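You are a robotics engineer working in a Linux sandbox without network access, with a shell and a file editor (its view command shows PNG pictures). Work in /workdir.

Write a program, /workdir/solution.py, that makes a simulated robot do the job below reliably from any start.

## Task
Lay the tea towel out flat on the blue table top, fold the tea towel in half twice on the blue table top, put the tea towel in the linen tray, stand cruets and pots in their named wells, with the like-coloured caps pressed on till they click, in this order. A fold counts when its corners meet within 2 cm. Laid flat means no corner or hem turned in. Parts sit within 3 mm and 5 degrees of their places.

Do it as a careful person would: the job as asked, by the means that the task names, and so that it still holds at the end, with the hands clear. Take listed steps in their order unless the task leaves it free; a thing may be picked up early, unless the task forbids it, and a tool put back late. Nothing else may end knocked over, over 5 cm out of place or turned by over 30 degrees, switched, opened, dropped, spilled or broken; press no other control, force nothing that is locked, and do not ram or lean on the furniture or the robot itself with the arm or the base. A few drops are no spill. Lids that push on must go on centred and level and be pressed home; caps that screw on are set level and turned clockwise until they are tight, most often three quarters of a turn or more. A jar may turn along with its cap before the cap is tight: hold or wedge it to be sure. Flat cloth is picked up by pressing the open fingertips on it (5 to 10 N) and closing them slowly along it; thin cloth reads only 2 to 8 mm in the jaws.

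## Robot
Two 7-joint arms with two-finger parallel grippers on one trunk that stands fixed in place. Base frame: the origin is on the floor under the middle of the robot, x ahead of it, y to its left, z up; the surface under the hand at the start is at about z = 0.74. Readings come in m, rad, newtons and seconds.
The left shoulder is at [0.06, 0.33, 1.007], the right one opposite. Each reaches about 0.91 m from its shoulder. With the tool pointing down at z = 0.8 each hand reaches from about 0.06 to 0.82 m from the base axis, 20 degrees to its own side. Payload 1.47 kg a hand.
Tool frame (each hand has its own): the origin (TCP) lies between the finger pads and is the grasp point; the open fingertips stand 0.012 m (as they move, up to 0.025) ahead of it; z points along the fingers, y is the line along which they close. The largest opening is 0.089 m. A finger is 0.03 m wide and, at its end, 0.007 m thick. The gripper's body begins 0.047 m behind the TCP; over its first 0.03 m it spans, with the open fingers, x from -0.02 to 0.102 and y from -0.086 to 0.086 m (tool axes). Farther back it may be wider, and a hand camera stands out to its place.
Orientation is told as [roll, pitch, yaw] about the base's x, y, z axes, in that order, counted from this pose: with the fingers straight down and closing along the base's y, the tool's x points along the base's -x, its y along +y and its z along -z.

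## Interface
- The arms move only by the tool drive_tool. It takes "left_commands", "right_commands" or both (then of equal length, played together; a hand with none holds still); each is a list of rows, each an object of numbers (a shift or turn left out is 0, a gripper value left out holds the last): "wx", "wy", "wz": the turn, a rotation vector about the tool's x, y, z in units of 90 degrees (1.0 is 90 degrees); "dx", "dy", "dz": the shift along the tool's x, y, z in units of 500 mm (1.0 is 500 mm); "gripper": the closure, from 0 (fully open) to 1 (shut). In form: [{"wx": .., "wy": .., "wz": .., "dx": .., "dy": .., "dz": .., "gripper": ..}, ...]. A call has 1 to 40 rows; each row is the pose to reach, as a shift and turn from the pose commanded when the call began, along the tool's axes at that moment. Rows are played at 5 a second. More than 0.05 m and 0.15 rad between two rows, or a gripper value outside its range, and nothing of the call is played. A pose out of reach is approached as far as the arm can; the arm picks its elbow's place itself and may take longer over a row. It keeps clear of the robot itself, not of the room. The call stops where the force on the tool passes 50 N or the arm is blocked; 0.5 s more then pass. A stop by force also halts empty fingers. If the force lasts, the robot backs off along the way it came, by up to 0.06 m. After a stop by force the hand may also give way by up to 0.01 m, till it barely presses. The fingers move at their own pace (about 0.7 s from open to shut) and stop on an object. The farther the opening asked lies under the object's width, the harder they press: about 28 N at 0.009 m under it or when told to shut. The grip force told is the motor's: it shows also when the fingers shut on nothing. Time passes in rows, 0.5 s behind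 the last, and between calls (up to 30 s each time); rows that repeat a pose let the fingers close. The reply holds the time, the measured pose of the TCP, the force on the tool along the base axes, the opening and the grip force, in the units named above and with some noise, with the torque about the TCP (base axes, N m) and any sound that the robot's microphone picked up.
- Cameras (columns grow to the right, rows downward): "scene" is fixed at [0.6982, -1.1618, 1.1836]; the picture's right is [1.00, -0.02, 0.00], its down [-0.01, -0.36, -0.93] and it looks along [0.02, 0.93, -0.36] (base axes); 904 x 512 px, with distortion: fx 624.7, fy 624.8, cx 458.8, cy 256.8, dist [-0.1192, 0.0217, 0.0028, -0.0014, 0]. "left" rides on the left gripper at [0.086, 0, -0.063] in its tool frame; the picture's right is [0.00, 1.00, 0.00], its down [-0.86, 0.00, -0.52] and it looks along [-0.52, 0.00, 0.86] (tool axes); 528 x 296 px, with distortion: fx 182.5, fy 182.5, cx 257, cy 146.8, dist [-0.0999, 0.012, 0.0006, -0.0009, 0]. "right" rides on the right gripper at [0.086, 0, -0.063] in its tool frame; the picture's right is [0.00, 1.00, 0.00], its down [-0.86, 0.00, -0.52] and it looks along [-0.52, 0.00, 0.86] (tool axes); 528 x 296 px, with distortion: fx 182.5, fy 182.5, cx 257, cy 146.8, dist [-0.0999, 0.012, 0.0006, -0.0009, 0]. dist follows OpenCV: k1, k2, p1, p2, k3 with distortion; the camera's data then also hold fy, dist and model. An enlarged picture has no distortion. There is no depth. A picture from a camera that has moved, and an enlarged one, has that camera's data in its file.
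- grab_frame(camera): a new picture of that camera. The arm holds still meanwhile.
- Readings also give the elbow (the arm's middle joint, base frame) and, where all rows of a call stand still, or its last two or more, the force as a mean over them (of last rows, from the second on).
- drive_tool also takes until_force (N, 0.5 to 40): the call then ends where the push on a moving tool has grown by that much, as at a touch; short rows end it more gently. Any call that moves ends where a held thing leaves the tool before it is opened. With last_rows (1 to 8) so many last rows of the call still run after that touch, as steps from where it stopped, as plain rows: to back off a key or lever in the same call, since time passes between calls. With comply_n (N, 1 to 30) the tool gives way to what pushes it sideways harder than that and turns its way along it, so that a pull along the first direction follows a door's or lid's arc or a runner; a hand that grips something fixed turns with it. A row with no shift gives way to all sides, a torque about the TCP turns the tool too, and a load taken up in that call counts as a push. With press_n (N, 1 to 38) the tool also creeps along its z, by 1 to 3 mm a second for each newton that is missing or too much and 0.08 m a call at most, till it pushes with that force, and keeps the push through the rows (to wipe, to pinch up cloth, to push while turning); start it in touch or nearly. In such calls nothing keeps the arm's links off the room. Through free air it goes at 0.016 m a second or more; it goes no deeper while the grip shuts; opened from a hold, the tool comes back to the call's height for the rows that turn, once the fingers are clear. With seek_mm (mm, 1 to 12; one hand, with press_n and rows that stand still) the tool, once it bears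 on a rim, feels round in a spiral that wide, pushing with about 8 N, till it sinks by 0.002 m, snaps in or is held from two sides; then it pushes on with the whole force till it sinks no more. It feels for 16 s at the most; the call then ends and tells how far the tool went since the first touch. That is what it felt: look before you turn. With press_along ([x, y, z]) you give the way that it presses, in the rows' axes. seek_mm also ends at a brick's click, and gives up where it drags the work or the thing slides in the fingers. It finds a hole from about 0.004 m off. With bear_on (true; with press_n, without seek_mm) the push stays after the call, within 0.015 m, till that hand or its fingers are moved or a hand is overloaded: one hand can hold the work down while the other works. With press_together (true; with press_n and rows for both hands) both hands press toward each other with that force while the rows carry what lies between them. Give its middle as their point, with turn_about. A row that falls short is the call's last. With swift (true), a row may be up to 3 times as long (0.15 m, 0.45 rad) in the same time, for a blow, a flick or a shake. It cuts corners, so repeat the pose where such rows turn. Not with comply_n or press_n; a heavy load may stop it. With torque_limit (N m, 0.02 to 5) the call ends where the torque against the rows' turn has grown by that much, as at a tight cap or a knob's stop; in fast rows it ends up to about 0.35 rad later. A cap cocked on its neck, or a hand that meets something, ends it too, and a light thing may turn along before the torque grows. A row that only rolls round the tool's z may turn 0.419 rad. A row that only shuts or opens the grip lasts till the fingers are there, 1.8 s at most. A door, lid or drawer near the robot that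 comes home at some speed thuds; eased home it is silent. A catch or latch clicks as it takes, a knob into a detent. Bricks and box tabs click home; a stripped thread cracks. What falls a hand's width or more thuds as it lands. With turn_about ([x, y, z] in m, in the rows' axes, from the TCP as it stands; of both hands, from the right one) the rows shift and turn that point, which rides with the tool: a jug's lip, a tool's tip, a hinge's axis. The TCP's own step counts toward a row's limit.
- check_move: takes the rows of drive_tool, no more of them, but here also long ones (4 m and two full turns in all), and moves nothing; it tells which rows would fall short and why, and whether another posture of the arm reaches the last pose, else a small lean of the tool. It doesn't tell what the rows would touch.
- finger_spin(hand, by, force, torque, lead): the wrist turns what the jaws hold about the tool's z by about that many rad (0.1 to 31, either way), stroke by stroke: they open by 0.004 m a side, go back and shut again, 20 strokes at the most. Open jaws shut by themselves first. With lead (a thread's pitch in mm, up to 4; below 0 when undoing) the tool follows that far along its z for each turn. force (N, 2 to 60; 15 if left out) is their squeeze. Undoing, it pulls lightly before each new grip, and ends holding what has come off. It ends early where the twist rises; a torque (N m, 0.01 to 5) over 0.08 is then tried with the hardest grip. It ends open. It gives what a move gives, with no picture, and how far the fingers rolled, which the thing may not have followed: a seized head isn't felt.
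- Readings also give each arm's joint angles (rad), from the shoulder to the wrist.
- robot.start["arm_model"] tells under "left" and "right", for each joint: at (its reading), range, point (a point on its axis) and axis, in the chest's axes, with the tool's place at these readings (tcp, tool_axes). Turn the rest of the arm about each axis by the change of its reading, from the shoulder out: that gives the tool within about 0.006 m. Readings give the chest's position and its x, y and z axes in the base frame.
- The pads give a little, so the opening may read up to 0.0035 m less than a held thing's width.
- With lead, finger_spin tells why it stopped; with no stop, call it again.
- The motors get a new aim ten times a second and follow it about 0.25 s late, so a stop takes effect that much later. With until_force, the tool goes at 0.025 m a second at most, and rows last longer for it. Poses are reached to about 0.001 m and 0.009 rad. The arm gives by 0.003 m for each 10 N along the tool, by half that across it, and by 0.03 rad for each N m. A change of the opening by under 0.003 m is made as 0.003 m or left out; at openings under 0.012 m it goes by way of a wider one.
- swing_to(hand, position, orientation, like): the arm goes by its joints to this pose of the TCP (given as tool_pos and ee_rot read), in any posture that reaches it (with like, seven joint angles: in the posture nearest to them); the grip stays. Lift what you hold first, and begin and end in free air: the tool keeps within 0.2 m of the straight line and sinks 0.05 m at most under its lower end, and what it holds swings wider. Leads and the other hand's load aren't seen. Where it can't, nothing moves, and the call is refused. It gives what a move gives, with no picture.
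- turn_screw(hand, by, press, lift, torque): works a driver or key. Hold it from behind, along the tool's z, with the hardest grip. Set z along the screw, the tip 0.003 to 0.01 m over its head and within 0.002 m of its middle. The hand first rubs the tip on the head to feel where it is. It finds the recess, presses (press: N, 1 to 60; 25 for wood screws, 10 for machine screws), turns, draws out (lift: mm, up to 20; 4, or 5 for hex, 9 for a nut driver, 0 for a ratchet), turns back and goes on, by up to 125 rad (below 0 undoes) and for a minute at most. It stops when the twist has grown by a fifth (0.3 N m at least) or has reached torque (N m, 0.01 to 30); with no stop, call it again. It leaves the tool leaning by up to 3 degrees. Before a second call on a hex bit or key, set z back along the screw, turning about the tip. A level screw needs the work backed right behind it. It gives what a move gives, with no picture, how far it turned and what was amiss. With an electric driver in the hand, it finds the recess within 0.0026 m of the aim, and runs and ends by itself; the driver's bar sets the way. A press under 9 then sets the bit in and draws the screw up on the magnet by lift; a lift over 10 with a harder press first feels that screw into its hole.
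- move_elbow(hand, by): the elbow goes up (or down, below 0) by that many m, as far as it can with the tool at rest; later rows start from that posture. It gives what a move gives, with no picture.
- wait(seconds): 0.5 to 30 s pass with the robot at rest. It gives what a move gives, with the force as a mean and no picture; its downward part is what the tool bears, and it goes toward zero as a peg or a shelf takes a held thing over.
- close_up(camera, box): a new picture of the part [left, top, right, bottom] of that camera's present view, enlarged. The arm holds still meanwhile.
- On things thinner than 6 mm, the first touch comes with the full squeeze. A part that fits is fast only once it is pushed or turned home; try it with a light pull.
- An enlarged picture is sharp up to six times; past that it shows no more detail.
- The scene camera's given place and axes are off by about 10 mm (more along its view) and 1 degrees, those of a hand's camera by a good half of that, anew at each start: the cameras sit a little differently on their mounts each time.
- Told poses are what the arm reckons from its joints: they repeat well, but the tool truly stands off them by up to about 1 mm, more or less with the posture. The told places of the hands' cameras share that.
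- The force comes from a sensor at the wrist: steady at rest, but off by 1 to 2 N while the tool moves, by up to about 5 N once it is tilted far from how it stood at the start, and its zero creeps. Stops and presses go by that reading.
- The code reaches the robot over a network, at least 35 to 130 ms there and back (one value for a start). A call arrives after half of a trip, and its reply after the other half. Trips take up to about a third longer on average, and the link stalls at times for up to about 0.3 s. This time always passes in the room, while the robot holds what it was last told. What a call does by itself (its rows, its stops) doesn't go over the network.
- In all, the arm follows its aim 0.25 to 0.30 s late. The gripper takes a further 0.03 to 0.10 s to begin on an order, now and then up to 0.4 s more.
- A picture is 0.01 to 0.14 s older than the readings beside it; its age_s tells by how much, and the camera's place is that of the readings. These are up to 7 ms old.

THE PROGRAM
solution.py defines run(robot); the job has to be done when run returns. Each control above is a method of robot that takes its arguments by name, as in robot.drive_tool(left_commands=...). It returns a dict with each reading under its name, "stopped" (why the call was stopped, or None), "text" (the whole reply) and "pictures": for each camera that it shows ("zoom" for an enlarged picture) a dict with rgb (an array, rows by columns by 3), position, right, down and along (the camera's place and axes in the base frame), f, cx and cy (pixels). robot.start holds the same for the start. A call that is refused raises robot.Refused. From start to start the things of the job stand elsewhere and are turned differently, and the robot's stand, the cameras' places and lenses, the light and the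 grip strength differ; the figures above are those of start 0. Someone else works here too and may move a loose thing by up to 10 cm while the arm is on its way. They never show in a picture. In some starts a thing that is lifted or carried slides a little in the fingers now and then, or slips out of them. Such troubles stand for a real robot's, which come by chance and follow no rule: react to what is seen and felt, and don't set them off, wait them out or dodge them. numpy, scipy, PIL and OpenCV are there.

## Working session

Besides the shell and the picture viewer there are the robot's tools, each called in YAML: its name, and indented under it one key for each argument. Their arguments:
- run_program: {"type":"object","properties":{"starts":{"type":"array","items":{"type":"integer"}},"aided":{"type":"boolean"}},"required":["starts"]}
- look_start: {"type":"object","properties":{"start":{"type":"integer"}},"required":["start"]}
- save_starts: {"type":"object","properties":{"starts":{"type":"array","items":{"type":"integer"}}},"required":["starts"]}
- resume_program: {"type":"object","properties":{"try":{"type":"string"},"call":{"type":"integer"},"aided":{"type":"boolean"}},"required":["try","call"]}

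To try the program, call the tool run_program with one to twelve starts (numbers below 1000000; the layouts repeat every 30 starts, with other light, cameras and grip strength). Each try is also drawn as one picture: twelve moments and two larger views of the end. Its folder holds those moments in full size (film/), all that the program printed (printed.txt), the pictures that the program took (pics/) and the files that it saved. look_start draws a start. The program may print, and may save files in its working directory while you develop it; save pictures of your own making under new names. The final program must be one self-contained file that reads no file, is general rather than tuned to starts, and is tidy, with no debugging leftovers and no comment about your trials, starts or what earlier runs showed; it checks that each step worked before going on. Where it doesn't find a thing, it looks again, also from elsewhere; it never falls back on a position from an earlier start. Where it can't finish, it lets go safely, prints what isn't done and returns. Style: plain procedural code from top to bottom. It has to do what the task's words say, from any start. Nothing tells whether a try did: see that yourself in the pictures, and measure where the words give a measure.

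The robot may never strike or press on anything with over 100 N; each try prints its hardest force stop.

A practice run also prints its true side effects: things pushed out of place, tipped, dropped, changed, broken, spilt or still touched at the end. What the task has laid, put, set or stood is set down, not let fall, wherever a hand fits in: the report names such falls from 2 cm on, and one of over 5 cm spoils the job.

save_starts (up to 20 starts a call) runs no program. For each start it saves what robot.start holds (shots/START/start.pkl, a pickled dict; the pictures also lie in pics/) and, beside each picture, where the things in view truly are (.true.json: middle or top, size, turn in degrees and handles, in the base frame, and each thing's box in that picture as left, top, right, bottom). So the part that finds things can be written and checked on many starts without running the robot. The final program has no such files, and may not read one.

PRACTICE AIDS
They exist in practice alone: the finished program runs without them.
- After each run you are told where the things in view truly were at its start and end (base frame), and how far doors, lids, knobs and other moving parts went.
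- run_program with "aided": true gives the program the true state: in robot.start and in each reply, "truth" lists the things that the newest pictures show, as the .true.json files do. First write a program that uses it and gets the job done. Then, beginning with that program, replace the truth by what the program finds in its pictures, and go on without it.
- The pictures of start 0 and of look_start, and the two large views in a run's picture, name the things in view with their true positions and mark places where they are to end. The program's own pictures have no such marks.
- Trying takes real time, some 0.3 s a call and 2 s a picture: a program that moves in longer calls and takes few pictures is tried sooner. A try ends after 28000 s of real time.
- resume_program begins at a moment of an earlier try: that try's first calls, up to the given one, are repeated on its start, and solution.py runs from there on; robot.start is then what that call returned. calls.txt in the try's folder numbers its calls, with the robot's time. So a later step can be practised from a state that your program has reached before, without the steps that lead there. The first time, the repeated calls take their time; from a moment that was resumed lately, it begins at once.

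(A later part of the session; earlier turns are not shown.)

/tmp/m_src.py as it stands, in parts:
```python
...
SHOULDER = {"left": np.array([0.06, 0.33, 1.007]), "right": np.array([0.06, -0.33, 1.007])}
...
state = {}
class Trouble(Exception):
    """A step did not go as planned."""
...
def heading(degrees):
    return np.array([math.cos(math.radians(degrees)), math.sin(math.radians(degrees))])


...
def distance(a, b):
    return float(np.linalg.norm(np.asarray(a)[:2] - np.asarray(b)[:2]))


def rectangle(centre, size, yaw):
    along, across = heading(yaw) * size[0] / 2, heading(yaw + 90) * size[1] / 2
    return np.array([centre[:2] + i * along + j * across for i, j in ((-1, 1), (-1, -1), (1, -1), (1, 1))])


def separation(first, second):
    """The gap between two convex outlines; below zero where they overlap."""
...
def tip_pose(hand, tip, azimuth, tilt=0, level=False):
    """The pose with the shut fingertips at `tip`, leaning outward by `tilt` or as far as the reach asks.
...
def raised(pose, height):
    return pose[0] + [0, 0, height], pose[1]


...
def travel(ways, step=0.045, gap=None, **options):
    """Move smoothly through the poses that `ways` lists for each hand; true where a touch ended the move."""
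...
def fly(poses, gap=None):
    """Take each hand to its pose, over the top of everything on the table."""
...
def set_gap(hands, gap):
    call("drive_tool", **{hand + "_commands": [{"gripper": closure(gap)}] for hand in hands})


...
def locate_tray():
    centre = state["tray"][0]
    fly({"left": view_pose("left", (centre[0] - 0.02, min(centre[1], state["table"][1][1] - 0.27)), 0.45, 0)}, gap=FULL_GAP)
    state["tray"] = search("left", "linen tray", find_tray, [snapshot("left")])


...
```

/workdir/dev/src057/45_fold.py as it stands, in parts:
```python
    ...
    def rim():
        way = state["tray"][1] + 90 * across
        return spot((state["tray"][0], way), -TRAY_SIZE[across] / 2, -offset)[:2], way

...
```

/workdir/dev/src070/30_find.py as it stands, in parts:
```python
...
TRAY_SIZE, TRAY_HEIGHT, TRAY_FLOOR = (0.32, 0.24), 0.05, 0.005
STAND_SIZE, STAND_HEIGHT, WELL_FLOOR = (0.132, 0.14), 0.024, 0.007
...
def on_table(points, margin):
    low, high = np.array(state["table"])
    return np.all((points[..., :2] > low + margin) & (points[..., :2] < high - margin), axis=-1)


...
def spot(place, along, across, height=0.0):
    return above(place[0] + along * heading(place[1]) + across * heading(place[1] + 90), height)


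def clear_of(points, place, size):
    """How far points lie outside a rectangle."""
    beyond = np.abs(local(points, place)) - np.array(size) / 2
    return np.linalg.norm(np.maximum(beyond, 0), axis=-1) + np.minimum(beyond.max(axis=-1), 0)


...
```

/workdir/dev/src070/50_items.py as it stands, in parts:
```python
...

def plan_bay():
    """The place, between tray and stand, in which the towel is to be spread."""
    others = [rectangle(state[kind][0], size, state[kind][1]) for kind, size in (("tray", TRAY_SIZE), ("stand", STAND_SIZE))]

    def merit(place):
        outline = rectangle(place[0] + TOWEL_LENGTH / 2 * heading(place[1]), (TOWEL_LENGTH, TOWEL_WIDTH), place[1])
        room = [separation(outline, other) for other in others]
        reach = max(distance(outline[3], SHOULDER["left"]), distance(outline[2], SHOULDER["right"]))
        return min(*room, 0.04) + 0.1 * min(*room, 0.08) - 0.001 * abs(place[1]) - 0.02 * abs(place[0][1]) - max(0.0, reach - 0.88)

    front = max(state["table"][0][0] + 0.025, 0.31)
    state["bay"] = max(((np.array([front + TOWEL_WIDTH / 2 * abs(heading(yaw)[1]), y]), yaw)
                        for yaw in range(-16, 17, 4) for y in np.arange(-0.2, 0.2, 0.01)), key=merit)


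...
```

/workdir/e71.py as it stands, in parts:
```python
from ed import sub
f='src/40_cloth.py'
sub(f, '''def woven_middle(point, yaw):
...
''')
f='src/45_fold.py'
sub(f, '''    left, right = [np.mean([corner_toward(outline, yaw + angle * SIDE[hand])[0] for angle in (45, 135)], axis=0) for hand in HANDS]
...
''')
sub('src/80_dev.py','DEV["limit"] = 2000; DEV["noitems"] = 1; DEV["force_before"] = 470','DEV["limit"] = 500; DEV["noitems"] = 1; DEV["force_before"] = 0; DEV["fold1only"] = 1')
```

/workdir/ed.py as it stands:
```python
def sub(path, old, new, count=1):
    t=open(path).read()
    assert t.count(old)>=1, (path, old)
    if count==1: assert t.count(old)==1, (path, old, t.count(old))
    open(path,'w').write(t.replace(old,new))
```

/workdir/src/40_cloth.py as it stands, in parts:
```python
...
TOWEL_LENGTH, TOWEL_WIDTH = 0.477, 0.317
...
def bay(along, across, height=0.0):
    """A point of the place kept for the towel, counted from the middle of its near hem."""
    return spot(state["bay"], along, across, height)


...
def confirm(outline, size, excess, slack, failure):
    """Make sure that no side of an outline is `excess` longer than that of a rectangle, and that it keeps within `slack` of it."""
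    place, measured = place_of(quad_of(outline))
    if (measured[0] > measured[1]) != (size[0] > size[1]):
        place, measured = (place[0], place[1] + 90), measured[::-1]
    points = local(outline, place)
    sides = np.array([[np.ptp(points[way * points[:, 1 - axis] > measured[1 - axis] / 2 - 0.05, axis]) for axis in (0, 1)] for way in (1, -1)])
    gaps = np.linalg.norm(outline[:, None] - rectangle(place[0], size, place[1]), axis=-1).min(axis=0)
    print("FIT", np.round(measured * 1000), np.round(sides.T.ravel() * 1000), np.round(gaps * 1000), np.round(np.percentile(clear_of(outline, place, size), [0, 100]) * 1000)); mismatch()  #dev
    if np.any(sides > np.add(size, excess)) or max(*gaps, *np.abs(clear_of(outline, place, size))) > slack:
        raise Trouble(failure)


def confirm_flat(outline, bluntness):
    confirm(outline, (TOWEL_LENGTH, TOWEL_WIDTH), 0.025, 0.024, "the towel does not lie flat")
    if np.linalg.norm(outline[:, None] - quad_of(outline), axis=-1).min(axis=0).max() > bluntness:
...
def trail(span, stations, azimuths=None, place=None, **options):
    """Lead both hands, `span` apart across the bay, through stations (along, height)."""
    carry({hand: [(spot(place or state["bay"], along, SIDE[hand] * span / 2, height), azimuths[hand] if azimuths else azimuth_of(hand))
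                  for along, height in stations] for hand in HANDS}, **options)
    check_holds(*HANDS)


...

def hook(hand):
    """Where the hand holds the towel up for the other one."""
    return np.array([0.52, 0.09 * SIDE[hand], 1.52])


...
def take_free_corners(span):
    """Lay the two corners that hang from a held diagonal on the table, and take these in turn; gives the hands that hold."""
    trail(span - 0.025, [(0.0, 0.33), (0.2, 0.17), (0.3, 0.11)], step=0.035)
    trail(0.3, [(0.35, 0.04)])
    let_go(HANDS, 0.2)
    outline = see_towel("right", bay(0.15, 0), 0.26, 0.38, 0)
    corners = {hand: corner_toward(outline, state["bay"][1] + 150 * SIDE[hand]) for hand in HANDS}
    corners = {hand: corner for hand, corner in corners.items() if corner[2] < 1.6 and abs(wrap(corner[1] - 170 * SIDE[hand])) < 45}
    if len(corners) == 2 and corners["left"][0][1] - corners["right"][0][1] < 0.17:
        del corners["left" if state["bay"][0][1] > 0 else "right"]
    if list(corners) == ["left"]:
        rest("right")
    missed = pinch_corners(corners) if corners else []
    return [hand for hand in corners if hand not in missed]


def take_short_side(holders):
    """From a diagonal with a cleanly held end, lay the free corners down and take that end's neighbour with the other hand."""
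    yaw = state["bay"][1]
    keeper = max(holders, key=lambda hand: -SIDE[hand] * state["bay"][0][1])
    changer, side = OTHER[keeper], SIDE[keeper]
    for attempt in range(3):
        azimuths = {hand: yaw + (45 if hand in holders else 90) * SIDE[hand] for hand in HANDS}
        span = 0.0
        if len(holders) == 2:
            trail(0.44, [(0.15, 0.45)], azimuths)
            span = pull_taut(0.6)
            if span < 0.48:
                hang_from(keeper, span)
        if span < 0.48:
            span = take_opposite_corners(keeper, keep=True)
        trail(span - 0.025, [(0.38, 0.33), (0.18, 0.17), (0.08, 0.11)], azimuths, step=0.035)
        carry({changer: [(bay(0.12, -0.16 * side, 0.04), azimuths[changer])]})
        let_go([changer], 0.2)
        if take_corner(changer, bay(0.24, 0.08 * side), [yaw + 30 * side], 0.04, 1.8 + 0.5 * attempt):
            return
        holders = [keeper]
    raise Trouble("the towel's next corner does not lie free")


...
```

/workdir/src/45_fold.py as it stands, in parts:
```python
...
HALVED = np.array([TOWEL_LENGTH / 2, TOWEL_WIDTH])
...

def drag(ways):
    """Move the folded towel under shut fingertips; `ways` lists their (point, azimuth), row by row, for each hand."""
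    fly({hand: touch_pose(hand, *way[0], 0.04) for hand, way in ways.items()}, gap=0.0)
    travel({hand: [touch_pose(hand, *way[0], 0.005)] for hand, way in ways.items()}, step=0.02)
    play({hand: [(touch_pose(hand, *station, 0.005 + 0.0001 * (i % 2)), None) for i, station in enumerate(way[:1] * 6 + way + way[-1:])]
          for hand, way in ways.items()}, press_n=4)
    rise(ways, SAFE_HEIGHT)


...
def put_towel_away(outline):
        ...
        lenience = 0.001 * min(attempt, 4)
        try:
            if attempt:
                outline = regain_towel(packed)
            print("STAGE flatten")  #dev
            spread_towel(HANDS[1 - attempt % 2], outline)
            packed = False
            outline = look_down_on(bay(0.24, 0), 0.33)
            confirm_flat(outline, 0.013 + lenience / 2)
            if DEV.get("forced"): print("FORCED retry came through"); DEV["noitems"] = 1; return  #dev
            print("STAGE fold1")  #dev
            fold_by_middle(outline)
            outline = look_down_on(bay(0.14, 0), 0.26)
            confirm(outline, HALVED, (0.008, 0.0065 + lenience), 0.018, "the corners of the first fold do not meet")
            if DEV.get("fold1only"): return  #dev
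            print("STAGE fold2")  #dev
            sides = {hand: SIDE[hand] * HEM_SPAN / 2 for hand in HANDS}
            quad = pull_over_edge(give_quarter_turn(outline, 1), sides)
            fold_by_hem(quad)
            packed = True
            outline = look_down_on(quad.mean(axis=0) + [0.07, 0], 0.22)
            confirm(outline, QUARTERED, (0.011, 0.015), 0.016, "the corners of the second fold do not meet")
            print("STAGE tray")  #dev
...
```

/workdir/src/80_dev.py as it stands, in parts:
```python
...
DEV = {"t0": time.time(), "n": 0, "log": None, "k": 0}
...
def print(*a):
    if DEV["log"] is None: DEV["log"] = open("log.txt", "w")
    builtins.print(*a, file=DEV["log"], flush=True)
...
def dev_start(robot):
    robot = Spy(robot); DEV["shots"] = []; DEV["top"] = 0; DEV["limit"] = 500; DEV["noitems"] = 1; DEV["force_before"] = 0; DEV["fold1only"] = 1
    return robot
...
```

```bash
cd /workdir && cat src/10_core.py src/35_survey.py; cat ed.py
```

```text
"""Spread, fold and put away the tea towel, then fill the cruet stand and cap the cruets."""
import itertools
import math

import cv2
import numpy as np
from scipy import ndimage
from scipy.optimize import least_squares
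from scipy.spatial.transform import Rotation

HANDS = ("left", "right")
SIDE = {"left": 1, "right": -1}
OTHER = {"left": "right", "right": "left"}
SHOULDER = {"left": np.array([0.06, 0.33, 1.007]), "right": np.array([0.06, -0.33, 1.007])}
REST = {"left": [0.42, 0.3, 1.12], "right": [0.37, -0.52, 1.12]}
REST_POSTURE = [0, -0.3, 0, 1.9, 0, 1.3, 0]
UP = np.array([0.0, 0.0, 1.0])
CIRCLE = np.array([(math.cos(angle), math.sin(angle)) for angle in np.radians(np.arange(0, 360, 20))])
TOOL_DOWN = np.diag([-1.0, 1.0, -1.0])
CAMERA_IN_TOOL = np.array([0.086, 0.0, -0.063])
CAMERA_PITCH = 31.1
FINGERTIP = 0.025
FULL_GAP = 0.089
TABLE_Z = 0.74
SAFE_HEIGHT = 0.135

state = {}


class Trouble(Exception):
    """A step did not go as planned."""


class Slipped(Trouble):
    """What a hand held has left it."""


# ---------------------------------------------------------------- geometry

def unit(vector):
    return np.asarray(vector, float) / (np.linalg.norm(vector) + 1e-12)


def heading(degrees):
    return np.array([math.cos(math.radians(degrees)), math.sin(math.radians(degrees))])


def bearing(vector):
    return math.degrees(math.atan2(vector[1], vector[0]))


def wrap(degrees, period=360):
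    return (degrees + period / 2) % period - period / 2


def above(point, height):
    """The point at this height over the table top."""
    return np.array([point[0], point[1], TABLE_Z + height])


def distance(a, b):
    return float(np.linalg.norm(np.asarray(a)[:2] - np.asarray(b)[:2]))


def rectangle(centre, size, yaw):
    along, across = heading(yaw) * size[0] / 2, heading(yaw + 90) * size[1] / 2
    return np.array([centre[:2] + i * along + j * across for i, j in ((-1, 1), (-1, -1), (1, -1), (1, 1))])


def separation(first, second):
    """The gap between two convex outlines; below zero where they overlap."""
    gaps = []
    for one, two in ((first, second), (second, first)):
        for a, b in zip(one, np.roll(one, -1, axis=0)):
            if distance(a, b) > 1e-9:
                normal = unit([b[1] - a[1], a[0] - b[0]])
                normal *= np.sign(normal @ (a - one.mean(axis=0)))
                gaps.append(((two - a) @ normal).min())
    return max(gaps)


def lean(tilt, toward):
    """The turn that swings downward fingers by `tilt` toward an azimuth."""
    return Rotation.from_rotvec(np.append(heading(toward - 90), 0) * math.radians(tilt)).as_matrix()


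def about_z(degrees):
    return Rotation.from_euler("z", degrees, degrees=True).as_matrix()


def attitude(azimuth, tilt=0.0):
    """Tool axes with the camera on the side `azimuth` and the fingers leaning that way by `tilt`."""
    return lean(tilt, azimuth) @ about_z(azimuth + 180) @ TOOL_DOWN


def camera_side(axes):
    """The azimuth of the hand's camera once the lean is taken out."""
    return bearing(Rotation.align_vectors([[0, 0, -1.0]], [axes[:, 2]])[0].apply(axes[:, 0]))


def outward(hand, point):
    return bearing(np.asarray(point)[:2] - SHOULDER[hand][:2])


def wrist_offset(hand, pose):
    """From the shoulder to the wrist, for a pose of the tool."""
    along = pose[1][:, 2]
    offset = pose[0] - 0.247 * along - SHOULDER[hand]
    return offset - 0.076 * unit(offset - along * (offset @ along))


def too_far(hand, pose, limit=0.615):
    return np.linalg.norm(wrist_offset(hand, pose)) > limit


def too_near(hand, pose):
    offset = wrist_offset(hand, pose)
    return offset[:2] @ heading(outward(hand, pose[0])) < 0.19 - max(0.0, offset[2] - 0.15) / 2


def tip_pose(hand, tip, azimuth, tilt=0, level=False):
    """The pose with the shut fingertips at `tip`, leaning outward by `tilt` or as far as the reach asks.

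    With `level` both fingertips stay equally high."""
    toward = outward(hand, tip)
    if level:
        toward = azimuth if abs(wrap(azimuth - toward)) <= 90 else azimuth + 180

    def leaning(angle):
        axes = lean(angle, toward) @ attitude(azimuth)
        return np.asarray(tip) - FINGERTIP * axes[:, 2], axes

    def stretch(angle):
        return np.linalg.norm(wrist_offset(hand, leaning(angle)))

    while too_far(hand, leaning(tilt)) and tilt < 85 and stretch(tilt + 1) < stretch(tilt) - 0.0004:
        tilt += 1
    while too_near(hand, leaning(tilt)) and tilt > -25:
        tilt -= 1
    return leaning(tilt)


def raised(pose, height):
    return pose[0] + [0, 0, height], pose[1]


# ---------------------------------------------------------------- moving

def call(control, **arguments):
    """Use a control that moves or waits, and keep its readings."""
    try:
        state["reading"] = getattr(state["robot"], control)(**arguments)
    except state["robot"].Refused as refusal:
        raise Trouble(f"{control} was refused ({refusal})") from None
    return state["reading"]


def pose_of(hand):
    reading = state["reading"]
    axes = Rotation.from_euler("xyz", reading[hand + "_ee_rot"]).as_matrix() @ TOOL_DOWN
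    return np.array(reading[hand + "_tool_pos"], float), axes


def tip_of(hand):
    position, axes = pose_of(hand)
    return position + FINGERTIP * axes[:, 2]


def azimuth_of(hand):
    return camera_side(pose_of(hand)[1])


def gap_of(hand):
    return state["reading"][hand + "_finger_gap"]


def closure(gap):
    return float(np.clip(1 - gap / FULL_GAP, 0, 1))


def row_to(origin, pose, gap=None):
    shift = origin[1].T @ (pose[0] - origin[0]) / 0.5
    turn = Rotation.from_matrix(origin[1].T @ pose[1]).as_rotvec() / (math.pi / 2)
    row = dict(zip(("dx", "dy", "dz", "wx", "wy", "wz"), map(float, np.append(shift, turn))))
    if gap is not None:
        row["gripper"] = closure(gap)
    return row


def between(a, b, share):
    """A pose on the way from one to another; the camera never swings round past the robot's side."""
    spin = camera_side(b[1]) - camera_side(a[1])
    turn = Rotation.from_matrix((about_z(spin) @ a[1]).T @ b[1]).as_rotvec()
    return a[0] + share * (b[0] - a[0]), about_z(share * spin) @ a[1] @ Rotation.from_rotvec(share * turn).as_matrix()


def rows_needed(a, b, step):
    turns = [between(a, b, share)[1] for share in np.linspace(0, 1, 4)]
    turn = 3 * max(Rotation.from_matrix(one.T @ two).magnitude() for one, two in zip(turns, turns[1:]))
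    return max(np.linalg.norm(b[0] - a[0]) / step, turn / 0.135, 1e-6)


def play(rows, **options):
    """Play rows, given for each hand as a list of (pose, gap)."""
    return call("drive_tool", **{hand + "_commands": [row_to(pose_of(hand), *row) for row in hand_rows]
                                 for hand, hand_rows in rows.items()}, **options)


def travel(ways, step=0.045, gap=None, **options):
    """Move smoothly through the poses that `ways` lists for each hand; true where a touch ended the move."""
    ways = {hand: [pose_of(hand)] + list(way) for hand, way in ways.items()}
    legs = max(len(way) for way in ways.values()) - 1
    ways = {hand: way + [way[-1]] * (legs + 1 - len(way)) for hand, way in ways.items()}
    marks = np.cumsum([0] + [max(rows_needed(way[i], way[i + 1], step) for way in ways.values()) for i in range(legs)])
    pace = np.concatenate([[0.5], np.ones(max(0, math.ceil(marks[-1] - 1.25))), [0.5, 0.25]])
    if marks[-1] < 0.5:
        pace = np.ones(1)
    stations = np.interp(np.cumsum(pace) / pace.sum() * marks[-1], marks, np.arange(legs + 1))
    for first in range(0, len(stations), 40):
        rows = {hand: [] for hand in ways}
        for station in stations[first:first + 40]:
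            leg = min(int(station), legs - 1)
            for hand, way in ways.items():
                rows[hand].append((between(way[leg], way[leg + 1], station - leg), gap))
        stopped = play(rows, **options)["stopped"]
        if stopped and "until_force" in options and "as much as was asked" in stopped:
            return True
        if stopped:
            raise (Slipped if "left the tool" in stopped else Trouble)(stopped)
        for hand in ways:
            if np.linalg.norm(pose_of(hand)[0] - rows[hand][-1][0][0]) > 0.015:
                raise Trouble(f"the {hand} hand did not get where it was sent")
    return False


def carry(routes, **options):
    """Lead the fingertips along straight legs; `routes` lists (tip, azimuth) for each hand."""
    routes = {hand: [(tip_of(hand), azimuth_of(hand))] + list(route) for hand, route in routes.items()}
    ways = {hand: [] for hand in routes}
    for leg in range(max(len(route) for route in routes.values()) - 1):
        ends = {hand: (route[min(leg, len(route) - 1)], route[min(leg + 1, len(route) - 1)])
                for hand, route in routes.items()}
        pieces = 1 + int(max(np.linalg.norm(b[0] - a[0]) / 0.12 + abs(b[1] - a[1]) / 90 for a, b in ends.values()))
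        for share in np.arange(1, pieces + 1) / pieces:
            for hand, (a, b) in ends.items():
                ways[hand].append(tip_pose(hand, a[0] + share * (b[0] - a[0]), a[1] + share * (b[1] - a[1])))
    return travel(ways, **options)


def fly(poses, gap=None):
    """Take each hand to its pose, over the top of everything on the table."""
    def high(pose):
        return raised(pose, max(0.0, TABLE_Z + SAFE_HEIGHT - pose[0][2] - FINGERTIP * pose[1][2, 2]))

    rise(poses, SAFE_HEIGHT)
    travel({hand: [high(pose), pose] for hand, pose in poses.items()}, gap=gap)


def set_gap(hands, gap):
    call("drive_tool", **{hand + "_commands": [{"gripper": closure(gap)}] for hand in hands})


def rise(hands, height):
    """Lift the hands straight up till their fingertips are at least this high."""
    poses = {hand: raised(pose_of(hand), TABLE_Z + height - tip_of(hand)[2])
             for hand in hands if tip_of(hand)[2] < TABLE_Z + height - 0.01}
    if poses:
        travel({hand: [tip_pose(hand, above(tip_of(hand), height), azimuth_of(hand)) if too_far(hand, pose) else pose]
                for hand, pose in poses.items()})


def swing(hand, pose, posture, splits=2):
    """Go through free air to a pose, with the arm's joints as near these angles as they can be; by stages if need be."""
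    rise([hand], 0.2)
    try:
        reply = call("swing_to", hand=hand, position=list(map(float, pose[0])), like=list(map(float, posture)),
                     orientation=Rotation.from_matrix(pose[1] @ TOOL_DOWN).as_euler("xyz").tolist())
    except Trouble:
        if not splits:
            return travel({hand: [pose]})
        print("SPLIT")  #dev
        halfway = np.add(state["reading"][hand + "_joint angles"], posture) / 2
        swing(hand, raised(between(pose_of(hand), pose, 0.5), 0.03), halfway, splits - 1)
        return swing(hand, pose, posture, splits - 1)
    if reply["stopped"]:
        raise Trouble(reply["stopped"])


def rest(hand):
    """Take an empty hand out of the way, with the arm in the posture that reaches all over the table."""
    if np.linalg.norm(pose_of(hand)[0] - REST[hand]) > 0.01:
        swing(hand, (REST[hand], attitude(0, 5)), REST_POSTURE)


# ---------------------------------------------------------------- getting to know the table

def search(hand, what, find, pictures=()):
    """Look from one place after another till `find` makes the thing out in the pictures."""
    found = find(pictures) if pictures else None
    for ahead, aside, height, azimuth in ((0.6, 0.33, 0.5, 0), (0.5, 0.42, 0.36, 70), (0.5, 0.15, 0.36, -70), (0.72, 0.3, 0.36, 0)):
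        if found is not None:
            return found
        fly({hand: view_pose(hand, (ahead, min(aside * SIDE[hand], 0.24)), height, azimuth)})
        found = find([snapshot(hand)])
    if found is None:
        raise Trouble(f"the {what} is not to be seen")
    return found


def close_view(hand, name):
    shape, place = SHAPE[name], state["things"][name]
    return enlargement(hand, np.vstack([ring(place, shape["radius"] + 0.025, floor_at(place) + height) for height in (0, shape["height"])]))


def measure(picture, name):
    """The exact place of a thing that stands about where it was last seen, or None."""
    floor = floor_at(state["things"][name])
    rough = find_thing([picture], name, state["things"][name], 0.025, floor=floor)
    return None if rough is None else fit_upright(picture, name, rough, floor)


def sightings(hand, names):
    """The direction, in the camera's axes, to the top of each of these things that the hand can see."""
    for name in names:
        picture = close_view(hand, name)
        place = measure(picture, name)
        DEV.setdefault("shots", []).append(dict(picture, tag="cal " + name, truth=DEV.get("truth")))  #dev
        if place is not None:
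            origin, axes = camera_of(picture)
            yield name, picture, unit((above(place, SHAPE[name]["height"]) - origin) @ axes)


def fit_mounts(seen):
    """Work out how the cameras sit on their mounts, so that all sightings agree on where the things stand."""
    names = list(state["things"])
    start = np.concatenate([np.zeros(12)] + [state["things"][name] for name in names])
    leeway = ([0.008] * 3 + [0.015] * 3) * 2 + [0.05] * 2 * len(names)

    def unpack(values):
        return dict(zip(HANDS, values[:12].reshape(2, 6))), dict(zip(names, values[12:].reshape(-1, 2)))

    def misses(values):
        mounts, places = unpack(values)
        found = [(values - start) / leeway]
        for name, picture, direction in seen:
            origin, axes = camera_of(picture, mounts[picture["hand"]])
            found.append((unit((above(places[name], SHAPE[name]["height"]) - origin) @ axes) - direction) / 0.0015)
        return np.concatenate(found)

    values = start
    for loss in ("soft_l1", "cauchy"):
        values = least_squares(misses, values, loss=loss, x_scale=0.01).x
    print("CAL", len(seen), np.round(np.linalg.norm(misses(values)[len(start):].reshape(-1, 3), axis=1) * 1.5).astype(int).tolist(), np.round(values[:12] * 1000))  #dev
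    state["mount"], state["things"] = unpack(values)


def calibrate():
    """Look at the small things from several sides with each hand, and correct the cameras by that."""
    seen = []
    for hand, count, middle in (("right", 6, (0.45, -0.33)), ("left", 3, (0.45, 0.0))):
        names = sorted(SHAPE, key=lambda name: distance(state["things"][name], middle))[:count]
        centre = np.mean([state["things"][name] for name in names[:count - 1]], axis=0)
        for azimuth, height in ((70, 0.28), (-20, 0.42), (-100, 0.28)):
            fly({hand: view_pose(hand, centre, height, azimuth)})
            seen += sightings(hand, names)
        rest(hand)
    fit_mounts(seen)


def locate_tray():
    centre = state["tray"][0]
    fly({"left": view_pose("left", (centre[0] - 0.02, min(centre[1], state["table"][1][1] - 0.27)), 0.45, 0)}, gap=FULL_GAP)
    state["tray"] = search("left", "linen tray", find_tray, [snapshot("left")])


def survey():
    """Find the table, the tray, the stand and the small things."""
    pictures = {hand: [] for hand in HANDS}
    for ahead, height in ((0.62, 0.55), (0.56, 0.32)):
        fly({hand: view_pose(hand, (ahead, aside), height, 0) for hand, aside in (("left", 0.24), ("right", -0.33))})
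        for hand in HANDS:
            pictures[hand].append(snapshot(hand))
    state["lens"] = {hand: pictures[hand][0] for hand in HANDS}
    state["blue"] = {hand: table_colour(pictures[hand][0]) for hand in HANDS}
    state["table"] = find_table(pictures["right"])
    state["tray"] = search("left", "linen tray", find_tray, pictures["left"])
    state["stand"] = search("right", "cruet stand", find_stand, pictures["right"])
    for name in SHAPE:
        state["things"][name] = search("right", name, lambda views: find_thing(views, name), pictures["right"])
    calibrate()
    state["table"] = find_table(pictures["right"])
    state["stand"] = find_stand(pictures["right"]) or state["stand"]
    locate_tray()


def sub(path, old, new, count=1):
    t=open(path).read()
    assert t.count(old)>=1, (path, old)
    if count==1: assert t.count(old)==1, (path, old, t.count(old))
    open(path,'w').write(t.replace(old,new))
```

```bash
cd /workdir && ls runs | grep -E "start(0|29|19|30|59|49|60|89|79|90|119|109)$"; for d in runs/*start119 runs/*start90; do echo $d; grep -h "^STATE" $d/log.txt | cut -c1-900; done
```

```text
004_start0
005_start0
006_start0
009_start0
009_start29
011_start0
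012_start0
018_start0
020_start0
022_start0
050_start0
056_start19
056_start29
057_start19
057_start29
058_start19
058_start29
059_start19
059_start29
060_start19
060_start29
061_start29
063_start60
063_start89
065_start0
068_start79
071_start119
071_start90
runs/071_start119
STATE {'mount': {'left': array([ 0.   , -0.002,  0.003, -0.005, -0.012,  0.01 ]), 'right': array([-0.005,  0.003,  0.002, -0.004,  0.001, -0.   ])}, 'bay': (array([ 0.403, -0.15 ]), 16), 'table': (array([ 0.334, -0.601]), array([1.024, 0.489])), 'tray': (array([0.563, 0.204]), np.float64(27.333333333333332)), 'stand': (array([ 0.765, -0.286]), np.float64(-2.666666666666667)), 'blue': {'left': array([-0.105,  0.089,  4.439], dtype=float32), 'right': array([-0.057,  0.07 ,  4.62 ], dtype=float32)}, 'things': {'oil cruet': array([ 0.694, -0.441]), 'vinegar cruet': array([ 0.534, -0.471]), 'salt pot': array([ 0.435, -0.475]), 'pepper pot': array([ 0.426, -0.547]), 'green cap': array([ 0.604, -0.398]), 'purple cap': array([ 0.514, -0.351])}}
runs/071_start90
STATE {'mount': {'left': array([ 0.001,  0.004, -0.001,  0.008,  0.005, -0.005]), 'right': array([-0.001,  0.004, -0.003,  0.   , -0.002, -0.011])}, 'bay': (array([ 0.418, -0.04 ]), 4), 'table': (array([ 0.382, -0.601]), array([1.072, 0.489])), 'tray': (array([0.637, 0.286]), np.float64(11.0)), 'stand': (array([ 0.7  , -0.279]), np.float64(-63.666666666666664)), 'blue': {'left': array([-0.078,  0.035,  4.768], dtype=float32), 'right': array([-0.115,  0.052,  4.818], dtype=float32)}, 'things': {'oil cruet': array([ 0.447, -0.493]), 'vinegar cruet': array([ 0.533, -0.458]), 'salt pot': array([ 0.447, -0.416]), 'pepper pot': array([ 0.502, -0.563]), 'green cap': array([ 0.485, -0.319]), 'purple cap': array([ 0.532, -0.251])}}
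```

```bash
cd /workdir && cp -r src dev/src071 && cat > /tmp/e1.py <<'EOF'
from ed import sub
c, f, i, r, d = "src/40_cloth.py", "src/45_fold.py", "src/50_items.py", "src/60_run.py", "src/80_dev.py"
sub(c, '''def hook(hand):''', '''def short_of_tray(along, across):
    """How far to the left in the bay, up to `across`, a hand can open beside the tray's rim."""
    return across + min(0.0, clear_of(bay(along, across)[None], state["tray"], TRAY_SIZE)[0] - 0.045)


def hook(hand):''')
sub(c, "trail(0.3, [(0.35, 0.04)])", "trail(max(0.18, 2 * short_of_tray(0.35, 0.15)), [(0.35, 0.04)])")
sub(c, "bay(0.12, -0.16 * side, 0.04)", "bay(0.12, short_of_tray(0.12, -0.16 * side), 0.04)")
sub(c, '''    """Make sure that no side of an outline is `excess` longer than that of a rectangle, and that it keeps within `slack` of it."""''',
 '''    """Make sure that no side of an outline is `excess` longer than that of a rectangle, and that it keeps within `slack` of it.

    Gives by how much its near side is longer than its far one."""''')
sub(c, '''        raise Trouble(failure)


def confirm_flat''', '''        raise Trouble(failure)
    return sides[1, 1] - sides[0, 1]


def confirm_flat''')
sub(f, "confirm_flat(outline, 0.013 + lenience / 2)", "confirm_flat(outline, 0.0115 + lenience / 2)")
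sub(f, '''            confirm(outline, HALVED, (0.008, 0.0065 + lenience), 0.018, "the corners of the first fold do not meet")
''', '''            confirm_halved(outline, lenience)
''')
sub(f, '''def drag(ways):''', '''def confirm_halved(outline, lenience):
    failure = "the corners of the first fold do not meet"
    if confirm(outline, HALVED, (0.008, 0.0065 + lenience), 0.018, failure) > 0.0078 + lenience:
        raise Trouble(failure)


def drag(ways):''')
sub(i, '''    """The place, between tray and stand, in which the towel is to be spread."""
    others = [rectangle(state[kind][0], size, state[kind][1]) for kind, size in (("tray", TRAY_SIZE), ("stand", STAND_SIZE))]

    def merit(place):
        outline = rectangle(place[0] + TOWEL_LENGTH / 2 * heading(place[1]), (TOWEL_LENGTH, TOWEL_WIDTH), place[1])
        room = [separation(outline, other) for other in others]
        reach = max(distance(outline[3], SHOULDER["left"]), distance(outline[2], SHOULDER["right"]))
        return min(*room, 0.04) + 0.1 * min(*room, 0.08) - 0.001 * abs(place[1]) - 0.02 * abs(place[0][1]) - max(0.0, reach - 0.88)
''', '''    """Choose the place, between tray and stand, in which the towel is to be spread; gives the room that is left beside it."""
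    others = [rectangle(state[kind][0], size, state[kind][1]) for kind, size in (("tray", TRAY_SIZE), ("stand", STAND_SIZE))]

    def spread(place):
        return rectangle(place[0] + TOWEL_LENGTH / 2 * heading(place[1]), (TOWEL_LENGTH, TOWEL_WIDTH), place[1])

    def room(place):
        return min(separation(spread(place), other) for other in others)

    def merit(place):
        reach = max(distance(spread(place)[3], SHOULDER["left"]), distance(spread(place)[2], SHOULDER["right"]))
        cost = 0.001 * abs(place[1]) + 0.02 * abs(place[0][1]) + max(0.0, reach - 0.88)
        return np.minimum(room(place), (0.04, 0.08)) @ (1, 0.1) - cost
''')
sub(i, '''                        for yaw in range(-16, 17, 4) for y in np.arange(-0.2, 0.2, 0.01)), key=merit)
''', '''                        for yaw in range(-16, 17, 4) for y in np.arange(-0.2, 0.2, 0.005)), key=merit)
    print("BAY", state["bay"], room(state["bay"]), state["tray"])  #dev
    return room(state["bay"])


def widen_bay():
    """Take the tray by its wall, and slide it a little away from the bay and more into line with it."""
    centre, yaw = state["tray"]
    goal = centre + 0.038 * heading(state["bay"][1] + 90), yaw + np.clip(state["bay"][1] - yaw, -15, 15)
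    if not on_table(rectangle(goal[0], TRAY_SIZE, goal[1]), 0.005).all():
        return
    start, end = [tip_pose("left", spot(place, 0, 0.002 - TRAY_SIZE[1] / 2, TRAY_HEIGHT - 0.02), place[1], level=True)
                  for place in (state["tray"], goal)]
    fly({"left": raised(start, 0.035)}, gap=0.04)
    if not travel({"left": [start]}, step=0.005, until_force=5):
        set_gap(["left"], 0.0)
        travel({"left": [end]}, step=0.005, until_force=20)
        set_gap(["left"], 0.025)
    locate_tray()
    plan_bay()
''')
sub(r, "    plan_bay()\n", "    if plan_bay() < 0.02:\n        widen_bay()\n")
sub(d, 'DEV["limit"] = 500; DEV["noitems"] = 1; DEV["force_before"] = 0; DEV["fold1only"] = 1', 'DEV["limit"] = 200; DEV["noitems"] = 1; DEV["force_before"] = 0; DEV["fold1only"] = 1')
EOF
PYTHONPATH=. python3 /tmp/e1.py && python3 build.py 10 20 30 35 40 45 50 60 80 && python3 undef.py; sed -n 1,103p src/20_see.py | grep -n -A8 -E "^def (clear_of|on_table|spot|local|floor_at)"; grep -n -A8 -E "^def (clear_of|on_table|spot|local|floor_at)" src/30_find.py; grep -h -A3 "^STAGE fold1" runs/07[01]*/log.txt | head -0; for d in runs/069* runs/070* runs/071*; do awk -v d=$d '/^STAGE/{s=$2} s=="fold1"&&/^FIT/{f=$0} s=="fold1"&&/^MATCH/&&f{print d, f, $0; f=""}' $d/log.txt; done | cut -c1-190
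```

```text
2107 lines
unused []
65:def on_table(points, margin):
66-    low, high = np.array(state["table"])
67-    return np.all((points[..., :2] > low + margin) & (points[..., :2] < high - margin), axis=-1)
68-
69-
70:def local(points, place):
71-    """Points in the axes of a place, which is (centre, yaw)."""
72-    return (np.asarray(points)[..., :2] - place[0]) @ np.stack([heading(place[1]), heading(place[1] + 90)], axis=1)
73-
74-
75:def spot(place, along, across, height=0.0):
76-    return above(place[0] + along * heading(place[1]) + across * heading(place[1] + 90), height)
77-
78-
79:def clear_of(points, place, size):
80-    """How far points lie outside a rectangle."""
81-    beyond = np.abs(local(points, place)) - np.array(size) / 2
82-    return np.linalg.norm(np.maximum(beyond, 0), axis=-1) + np.minimum(beyond.max(axis=-1), 0)
83-
84-
85:def floor_at(place):
86-    """The height of what a thing at this place stands on."""
87-    if clear_of(place, state["tray"], TRAY_SIZE) < 0:
88-        return TRAY_FLOOR
89-    if not state["wells"] or clear_of(place, state["stand"], STAND_SIZE) > 0:
90-        return 0.0
91-    return WELL_FLOOR if min(distance(local(place, state["stand"]), well) for well in state["wells"].values()) < 0.006 else STAND_HEIGHT
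92-
93-
runs/070_start102 FIT [236. 314.] [240. 240. 314. 318.] [5. 3. 6. 0.] [-6.  3.] MATCH [[0, 3], [2, 5]] max 320
runs/070_start108 FIT [236. 315.] [240. 237. 312. 321.] [6. 7. 4. 3.] [-5.  3.] MATCH [[0, -1], [8, -10]] max 317
runs/070_start110 FIT [236. 315.] [239. 240. 314. 320.] [4. 5. 6. 3.] [-5.  3.] MATCH [[1, -1], [1, 1]] max 319
runs/070_start111 FIT [236. 313.] [240. 239. 313. 318.] [4. 6. 4. 2.] [-4.  2.] MATCH [[1, 4], [2, 5]] max 319
runs/070_start112 FIT [237. 317.] [241. 240. 317. 322.] [5. 7. 0. 1.] [-6.  3.] MATCH [[-3, 4], [0, 5]] max 321
runs/070_start112 FIT [243. 325.] [257. 241. 315. 336.] [13.  5.  3.  5.] [-13.  12.] MATCH [[34, 31], [-3, 22]] max 338
runs/070_start74 FIT [237. 314.] [240. 240. 312. 318.] [2. 7. 2. 4.] [-5.  4.] MATCH [[-2, 2], [-1, 2]] max 319
runs/070_start75 FIT [233. 313.] [234. 235. 309. 320.] [6. 9. 6. 7.] [-7.  2.] MATCH [[1, -14], [2, -10]] max 326
runs/070_start77 FIT [237. 314.] [238. 239. 314. 319.] [4. 3. 2. 2.] [-4.  2.] MATCH [[4, -3], [1, -1]] max 320
runs/070_start86 FIT [235. 316.] [240. 239. 316. 319.] [5. 5. 2. 1.] [-5.  3.] MATCH [[1, -1], [3, 2]] max 318
runs/070_start87 FIT [236. 315.] [240. 241. 316. 320.] [3. 5. 5. 0.] [-6.  4.] MATCH [[-1, 1], [0, 6]] max 319
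runs/070_start88 FIT [239. 324.] [239. 250. 320. 340.] [ 5. 14.  4.  1.] [-13.  14.] MATCH [[-32, 23], [6, 22]] max 337
runs/070_start88 FIT [236. 317.] [241. 236. 315. 325.] [ 9. 10.  7.  3.] [-7.  5.] MATCH [[5, 17], [-9, 13]] max 327
runs/070_start95 FIT [237. 317.] [240. 236. 314. 324.] [ 3.  7. 10.  0.] [-8.  4.] MATCH [[11, -9], [0, -10]] max 326
runs/071_start106 FIT [237. 319.] [240. 242. 315. 326.] [6. 3. 5. 0.] [-5.  5.] MATCH [[1, 12], [0, 10]] max 324
runs/071_start118 FIT [236. 314.] [239. 237. 315. 318.] [4. 6. 3. 1.] [-6.  3.] MATCH [[-9, -3], [1, 2]] max 317
runs/071_start91 FIT [235. 311.] [239. 237. 310. 315.] [5. 8. 5. 4.] [-6.  1.] MATCH [[-3, -2], [-2, -3]] max 318
runs/071_start92 FIT [239. 315.] [240. 240. 315. 321.] [2. 5. 1. 6.] [-5.  3.] MATCH [[-1, 5], [0, 1]] max 319
runs/071_start93 FIT [237. 314.] [240. 237. 315. 318.] [4. 7. 4. 1.] [-6.  3.] MATCH [[1, -1], [2, 1]] max 317
runs/071_start94 FIT [237. 316.] [242. 239. 314. 319.] [2. 7. 3. 2.] [-5.  3.] MATCH [[-2, 0], [-1, 0]] max 316
runs/071_start96 FIT [235. 316.] [239. 237. 315. 321.] [3. 7. 5. 2.] [-6.  3.] MATCH [[1, -5], [-1, -6]] max 321
runs/071_start98 FIT [236. 314.] [240. 237. 312. 317.] [5. 6. 6. 2.] [-6.  4.] MATCH [[1, 3], [2, 2]] max 319
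runs/071_start99 FIT [236. 312.] [238. 238. 315. 317.] [8. 4. 4. 1.] [-6.  2.] MATCH [[2, 0], [4, 5]] max 318
```

run_program:
  starts: [149,120,179,139]
  aided: true

```text
start 149: the program ran to its end; ended at 391 s after 198 calls; force stops 0; side effects: none; picture: runs/072_start149/film.png
truly, at the start (base frame, m): tea towel middle [0.499, -0.068, 0.76], its own corners [[0.609, -0.026, 0.741], [0.517, -0.001, 0.741], [0.415, -0.192, 0.765], [0.416, -0.183, 0.749]], 21% lying open; blue table top top [0.68, -0.05, 0.74], turned 90.0 degrees; linen tray top [0.559, 0.203, 0.745], turned -152.0 degrees; wooden cruet stand middle [0.765, -0.285, 0.752], turned 178.0 degrees; oil cruet middle [0.47, -0.18, 0.791], turned 179.0 degrees; vinegar cruet middle [0.453, -0.252, 0.791], turned -74.0 degrees; salt pot middle [0.437, -0.474, 0.77], turned 144.0 degrees; pepper pot middle [0.421, -0.571, 0.77], turned -100.0 degrees; green cruet cap middle [0.604, -0.396, 0.75], turned 166.0 degrees; purple cruet cap middle [0.62, -0.281, 0.75], turned 101.0 degrees; linen tray middle [0.559, 0.203, 0.765], turned -152.0 degrees
truly, at the end (base frame, m): tea towel middle [0.522, -0.082, 0.742], its own corners [[0.457, -0.263, 0.743], [0.369, 0.038, 0.745], [0.372, 0.038, 0.741], [0.457, -0.264, 0.742]], 51% lying open; blue table top top [0.68, -0.05, 0.74], turned 90.0 degrees; linen tray top [0.549, 0.239, 0.745], turned -164.0 degrees; wooden cruet stand middle [0.765, -0.285, 0.752], turned 178.0 degrees; oil cruet middle [0.574, -0.5, 0.791], turned 149.0 degrees; vinegar cruet middle [0.513, -0.421, 0.791], turned -119.0 degrees; salt pot middle [0.437, -0.474, 0.77], turned 144.0 degrees; pepper pot middle [0.421, -0.571, 0.77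], turned -100.0 degrees; green cruet cap middle [0.604, -0.396, 0.75], turned 166.0 degrees; purple cruet cap middle [0.62, -0.281, 0.75], turned 101.0 degrees; linen tray middle [0.549, 0.239, 0.765], turned -164.0 degrees; red thumb nut middle [0.47, -0.69, 0.748], turned 90.0 degrees; silver trough middle [0.45, -0.753, 0.748], turned -90.0 degrees; red thumb nut middle [0.56, -0.69, 0.748], turned 90.0 degrees

start 120: the program ran to its end; ended at 294 s after 150 calls; force stops 0; side effects: none; picture: runs/072_start120/film.png
truly, at the start (base frame, m): tea towel middle [0.587, -0.026, 0.761], its own corners [[0.717, -0.022, 0.742], [0.633, 0.023, 0.741], [0.48, -0.128, 0.743], [0.536, -0.037, 0.765]], 20% lying open; blue table top top [0.73, -0.05, 0.74], turned 90.0 degrees; linen tray top [0.635, 0.284, 0.745], turned -169.0 degrees; wooden cruet stand middle [0.7, -0.28, 0.752], turned -64.0 degrees; oil cruet middle [0.447, -0.491, 0.791], turned -36.0 degrees; vinegar cruet middle [0.532, -0.456, 0.791], turned 26.0 degrees; salt pot middle [0.447, -0.415, 0.77], turned 53.0 degrees; pepper pot middle [0.502, -0.56, 0.77], turned 71.0 degrees; green cruet cap middle [0.485, -0.32, 0.75], turned 74.0 degrees; purple cruet cap middle [0.532, -0.201, 0.75], turned -57.0 degrees; red thumb nut middle [0.52, -0.69, 0.748], turned 90.0 degrees; red thumb nut middle [0.61, -0.69, 0.748], turned 90.0 degrees; silver trough middle [0.5, -0.753, 0.748], turned -90.0 degrees; silver trough middle [0.68, -0.753, 0.748], turned -90.0 degrees
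truly, at the end (base frame, m): tea towel middle [0.542, -0.011, 0.742], its own corners [[0.446, -0.18, 0.745], [0.414, 0.138, 0.741], [0.416, 0.132, 0.743], [0.445, -0.179, 0.746]], 50% lying open; blue table top top [0.73, -0.05, 0.74], turned 90.0 degrees; wooden cruet stand middle [0.7, -0.28, 0.752], turned -64.0 degrees; oil cruet middle [0.447, -0.491, 0.791], turned -36.0 degrees; vinegar cruet middle [0.532, -0.456, 0.791], turned 26.0 degrees; salt pot middle [0.447, -0.415, 0.77], turned 53.0 degrees; pepper pot middle [0.502, -0.56, 0.77], turned 71.0 degrees; green cruet cap middle [0.485, -0.32, 0.75], turned 74.0 degrees; purple cruet cap middle [0.53, -0.233, 0.75], turned -57.0 degrees; linen tray middle [0.63, 0.323, 0.765], turned -172.0 degrees; red thumb nut middle [0.52, -0.69, 0.748], turned 90.0 degrees

start 179: the program ran to its end; ended at 361 s after 183 calls; force stops 0; side effects: none; picture: runs/072_start179/film.png
truly, at the start (base frame, m): tea towel middle [0.499, -0.068, 0.76], its own corners [[0.609, -0.026, 0.741], [0.517, -0.001, 0.741], [0.415, -0.192, 0.765], [0.416, -0.183, 0.749]], 21% lying open; blue table top top [0.68, -0.05, 0.74], turned 90.0 degrees; linen tray top [0.559, 0.203, 0.745], turned -152.0 degrees; wooden cruet stand middle [0.765, -0.285, 0.752], turned 178.0 degrees; oil cruet middle [0.47, -0.18, 0.791], turned 179.0 degrees; vinegar cruet middle [0.453, -0.252, 0.791], turned -74.0 degrees; salt pot middle [0.437, -0.474, 0.77], turned 144.0 degrees; pepper pot middle [0.421, -0.571, 0.77], turned -100.0 degrees; green cruet cap middle [0.604, -0.396, 0.75], turned 166.0 degrees; purple cruet cap middle [0.62, -0.281, 0.75], turned 101.0 degrees; linen tray middle [0.559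, 0.203, 0.765], turned -152.0 degrees; red thumb nut middle [0.56, -0.69, 0.748], turned 90.0 degrees; red thumb nut middle [0.47, -0.69, 0.748], turned 90.0 degrees; silver trough middle [0.45, -0.753, 0.748], turned -90.0 degrees; silver trough middle [0.63, -0.753, 0.748], turned -90.0 degrees
truly, at the end (base frame, m): tea towel middle [0.522, -0.081, 0.742], its own corners [[0.458, -0.265, 0.742], [0.368, 0.039, 0.744], [0.366, 0.037, 0.746], [0.458, -0.266, 0.749]], 51% lying open; blue table top top [0.68, -0.05, 0.74], turned 90.0 degrees; linen tray top [0.549, 0.24, 0.745], turned -164.0 degrees; wooden cruet stand middle [0.765, -0.285, 0.752], turned 178.0 degrees; oil cruet middle [0.575, -0.498, 0.791], turned 149.0 degrees; vinegar cruet middle [0.514, -0.418, 0.791], turned -119.0 degrees; salt pot middle [0.437, -0.474, 0.77], turned 144.0 degrees; pepper pot middle [0.421, -0.571, 0.77], turned -100.0 degrees; green cruet cap middle [0.604, -0.396, 0.75], turned 166.0 degrees; purple cruet cap middle [0.62, -0.281, 0.75], turned 101.0 degrees; linen tray middle [0.549, 0.24, 0.765], turned -164.0 degrees; red thumb nut middle [0.47, -0.69, 0.748], turned 90.0 degrees; silver trough middle [0.45, -0.753, 0.748], turned -90.0 degrees; red thumb nut middle [0.56, -0.69, 0.748], turned 90.0 degrees

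start 139: the program ran to its end; ended at 363 s after 204 calls; force stops 0; side effects: none; picture: runs/072_start139/film.png
truly, at the start (base frame, m): tea towel middle [0.576, -0.07, 0.759], its own corners [[0.671, -0.034, 0.741], [0.591, 0.004, 0.741], [0.494, -0.194, 0.765], [0.504, -0.034, 0.761]], 21% lying open; blue table top top [0.63, -0.05, 0.74], turned 90.0 degrees; linen tray top [0.529, 0.239, 0.745], turned 158.0 degrees; wooden cruet stand middle [0.692, -0.4, 0.752], turned -34.0 degrees; oil cruet middle [0.335, -0.34, 0.791], turned -148.0 degrees; vinegar cruet middle [0.535, -0.387, 0.791], turned 46.0 degrees; salt pot middle [0.433, -0.184, 0.77], turned -46.0 degrees; pepper pot middle [0.451, -0.397, 0.77], turned -7.0 degrees; green cruet cap middle [0.393, -0.523, 0.75], turned -48.0 degrees; purple cruet cap middle [0.545, -0.264, 0.75], turned -84.0 degrees; linen tray middle [0.529, 0.239, 0.765], turned 158.0 degrees; red thumb nut middle [0.51, -0.69, 0.748], turned 90.0 degrees; red thumb nut middle [0.42, -0.69, 0.748], turned 90.0 degrees; silver trough middle [0.58, -0.753, 0.748], turned -90.0 degrees; silver trough middle [0.4, -0.753, 0.748], turned -90.0 degrees
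truly, at the end (base frame, m): tea towel middle [0.434, -0.117, 0.742], its own corners [[0.323, -0.279, 0.741], [0.321, 0.039, 0.742], [0.321, 0.04, 0.743], [0.322, -0.279, 0.745]], 51% lying open; blue table top top [0.63, -0.05, 0.74], turned 90.0 degrees; wooden cruet stand middle [0.692, -0.4, 0.752], turned -34.0 degrees; oil cruet middle [0.345, -0.439, 0.791], turned -162.0 degrees; vinegar cruet middle [0.525, -0.468, 0.791], turned 31.0 degrees; salt pot middle [0.534, -0.357, 0.77], turned -75.0 degrees; pepper pot middle [0.451, -0.397, 0.77], turned -7.0 degrees; green cruet cap middle [0.393, -0.523, 0.75], turned -48.0 degrees; purple cruet cap middle [0.364, -0.337, 0.75], turned -83.0 degrees; linen tray middle [0.529, 0.239, 0.765], turned 158.0 degrees; red thumb nut middle [0.42, -0.69, 0.748], turned 90.0 degrees; red thumb nut middle [0.51, -0.69, 0.748], turned 90.0 degrees; silver trough middle [0.4, -0.753, 0.748], turned -90.0 degrees
```

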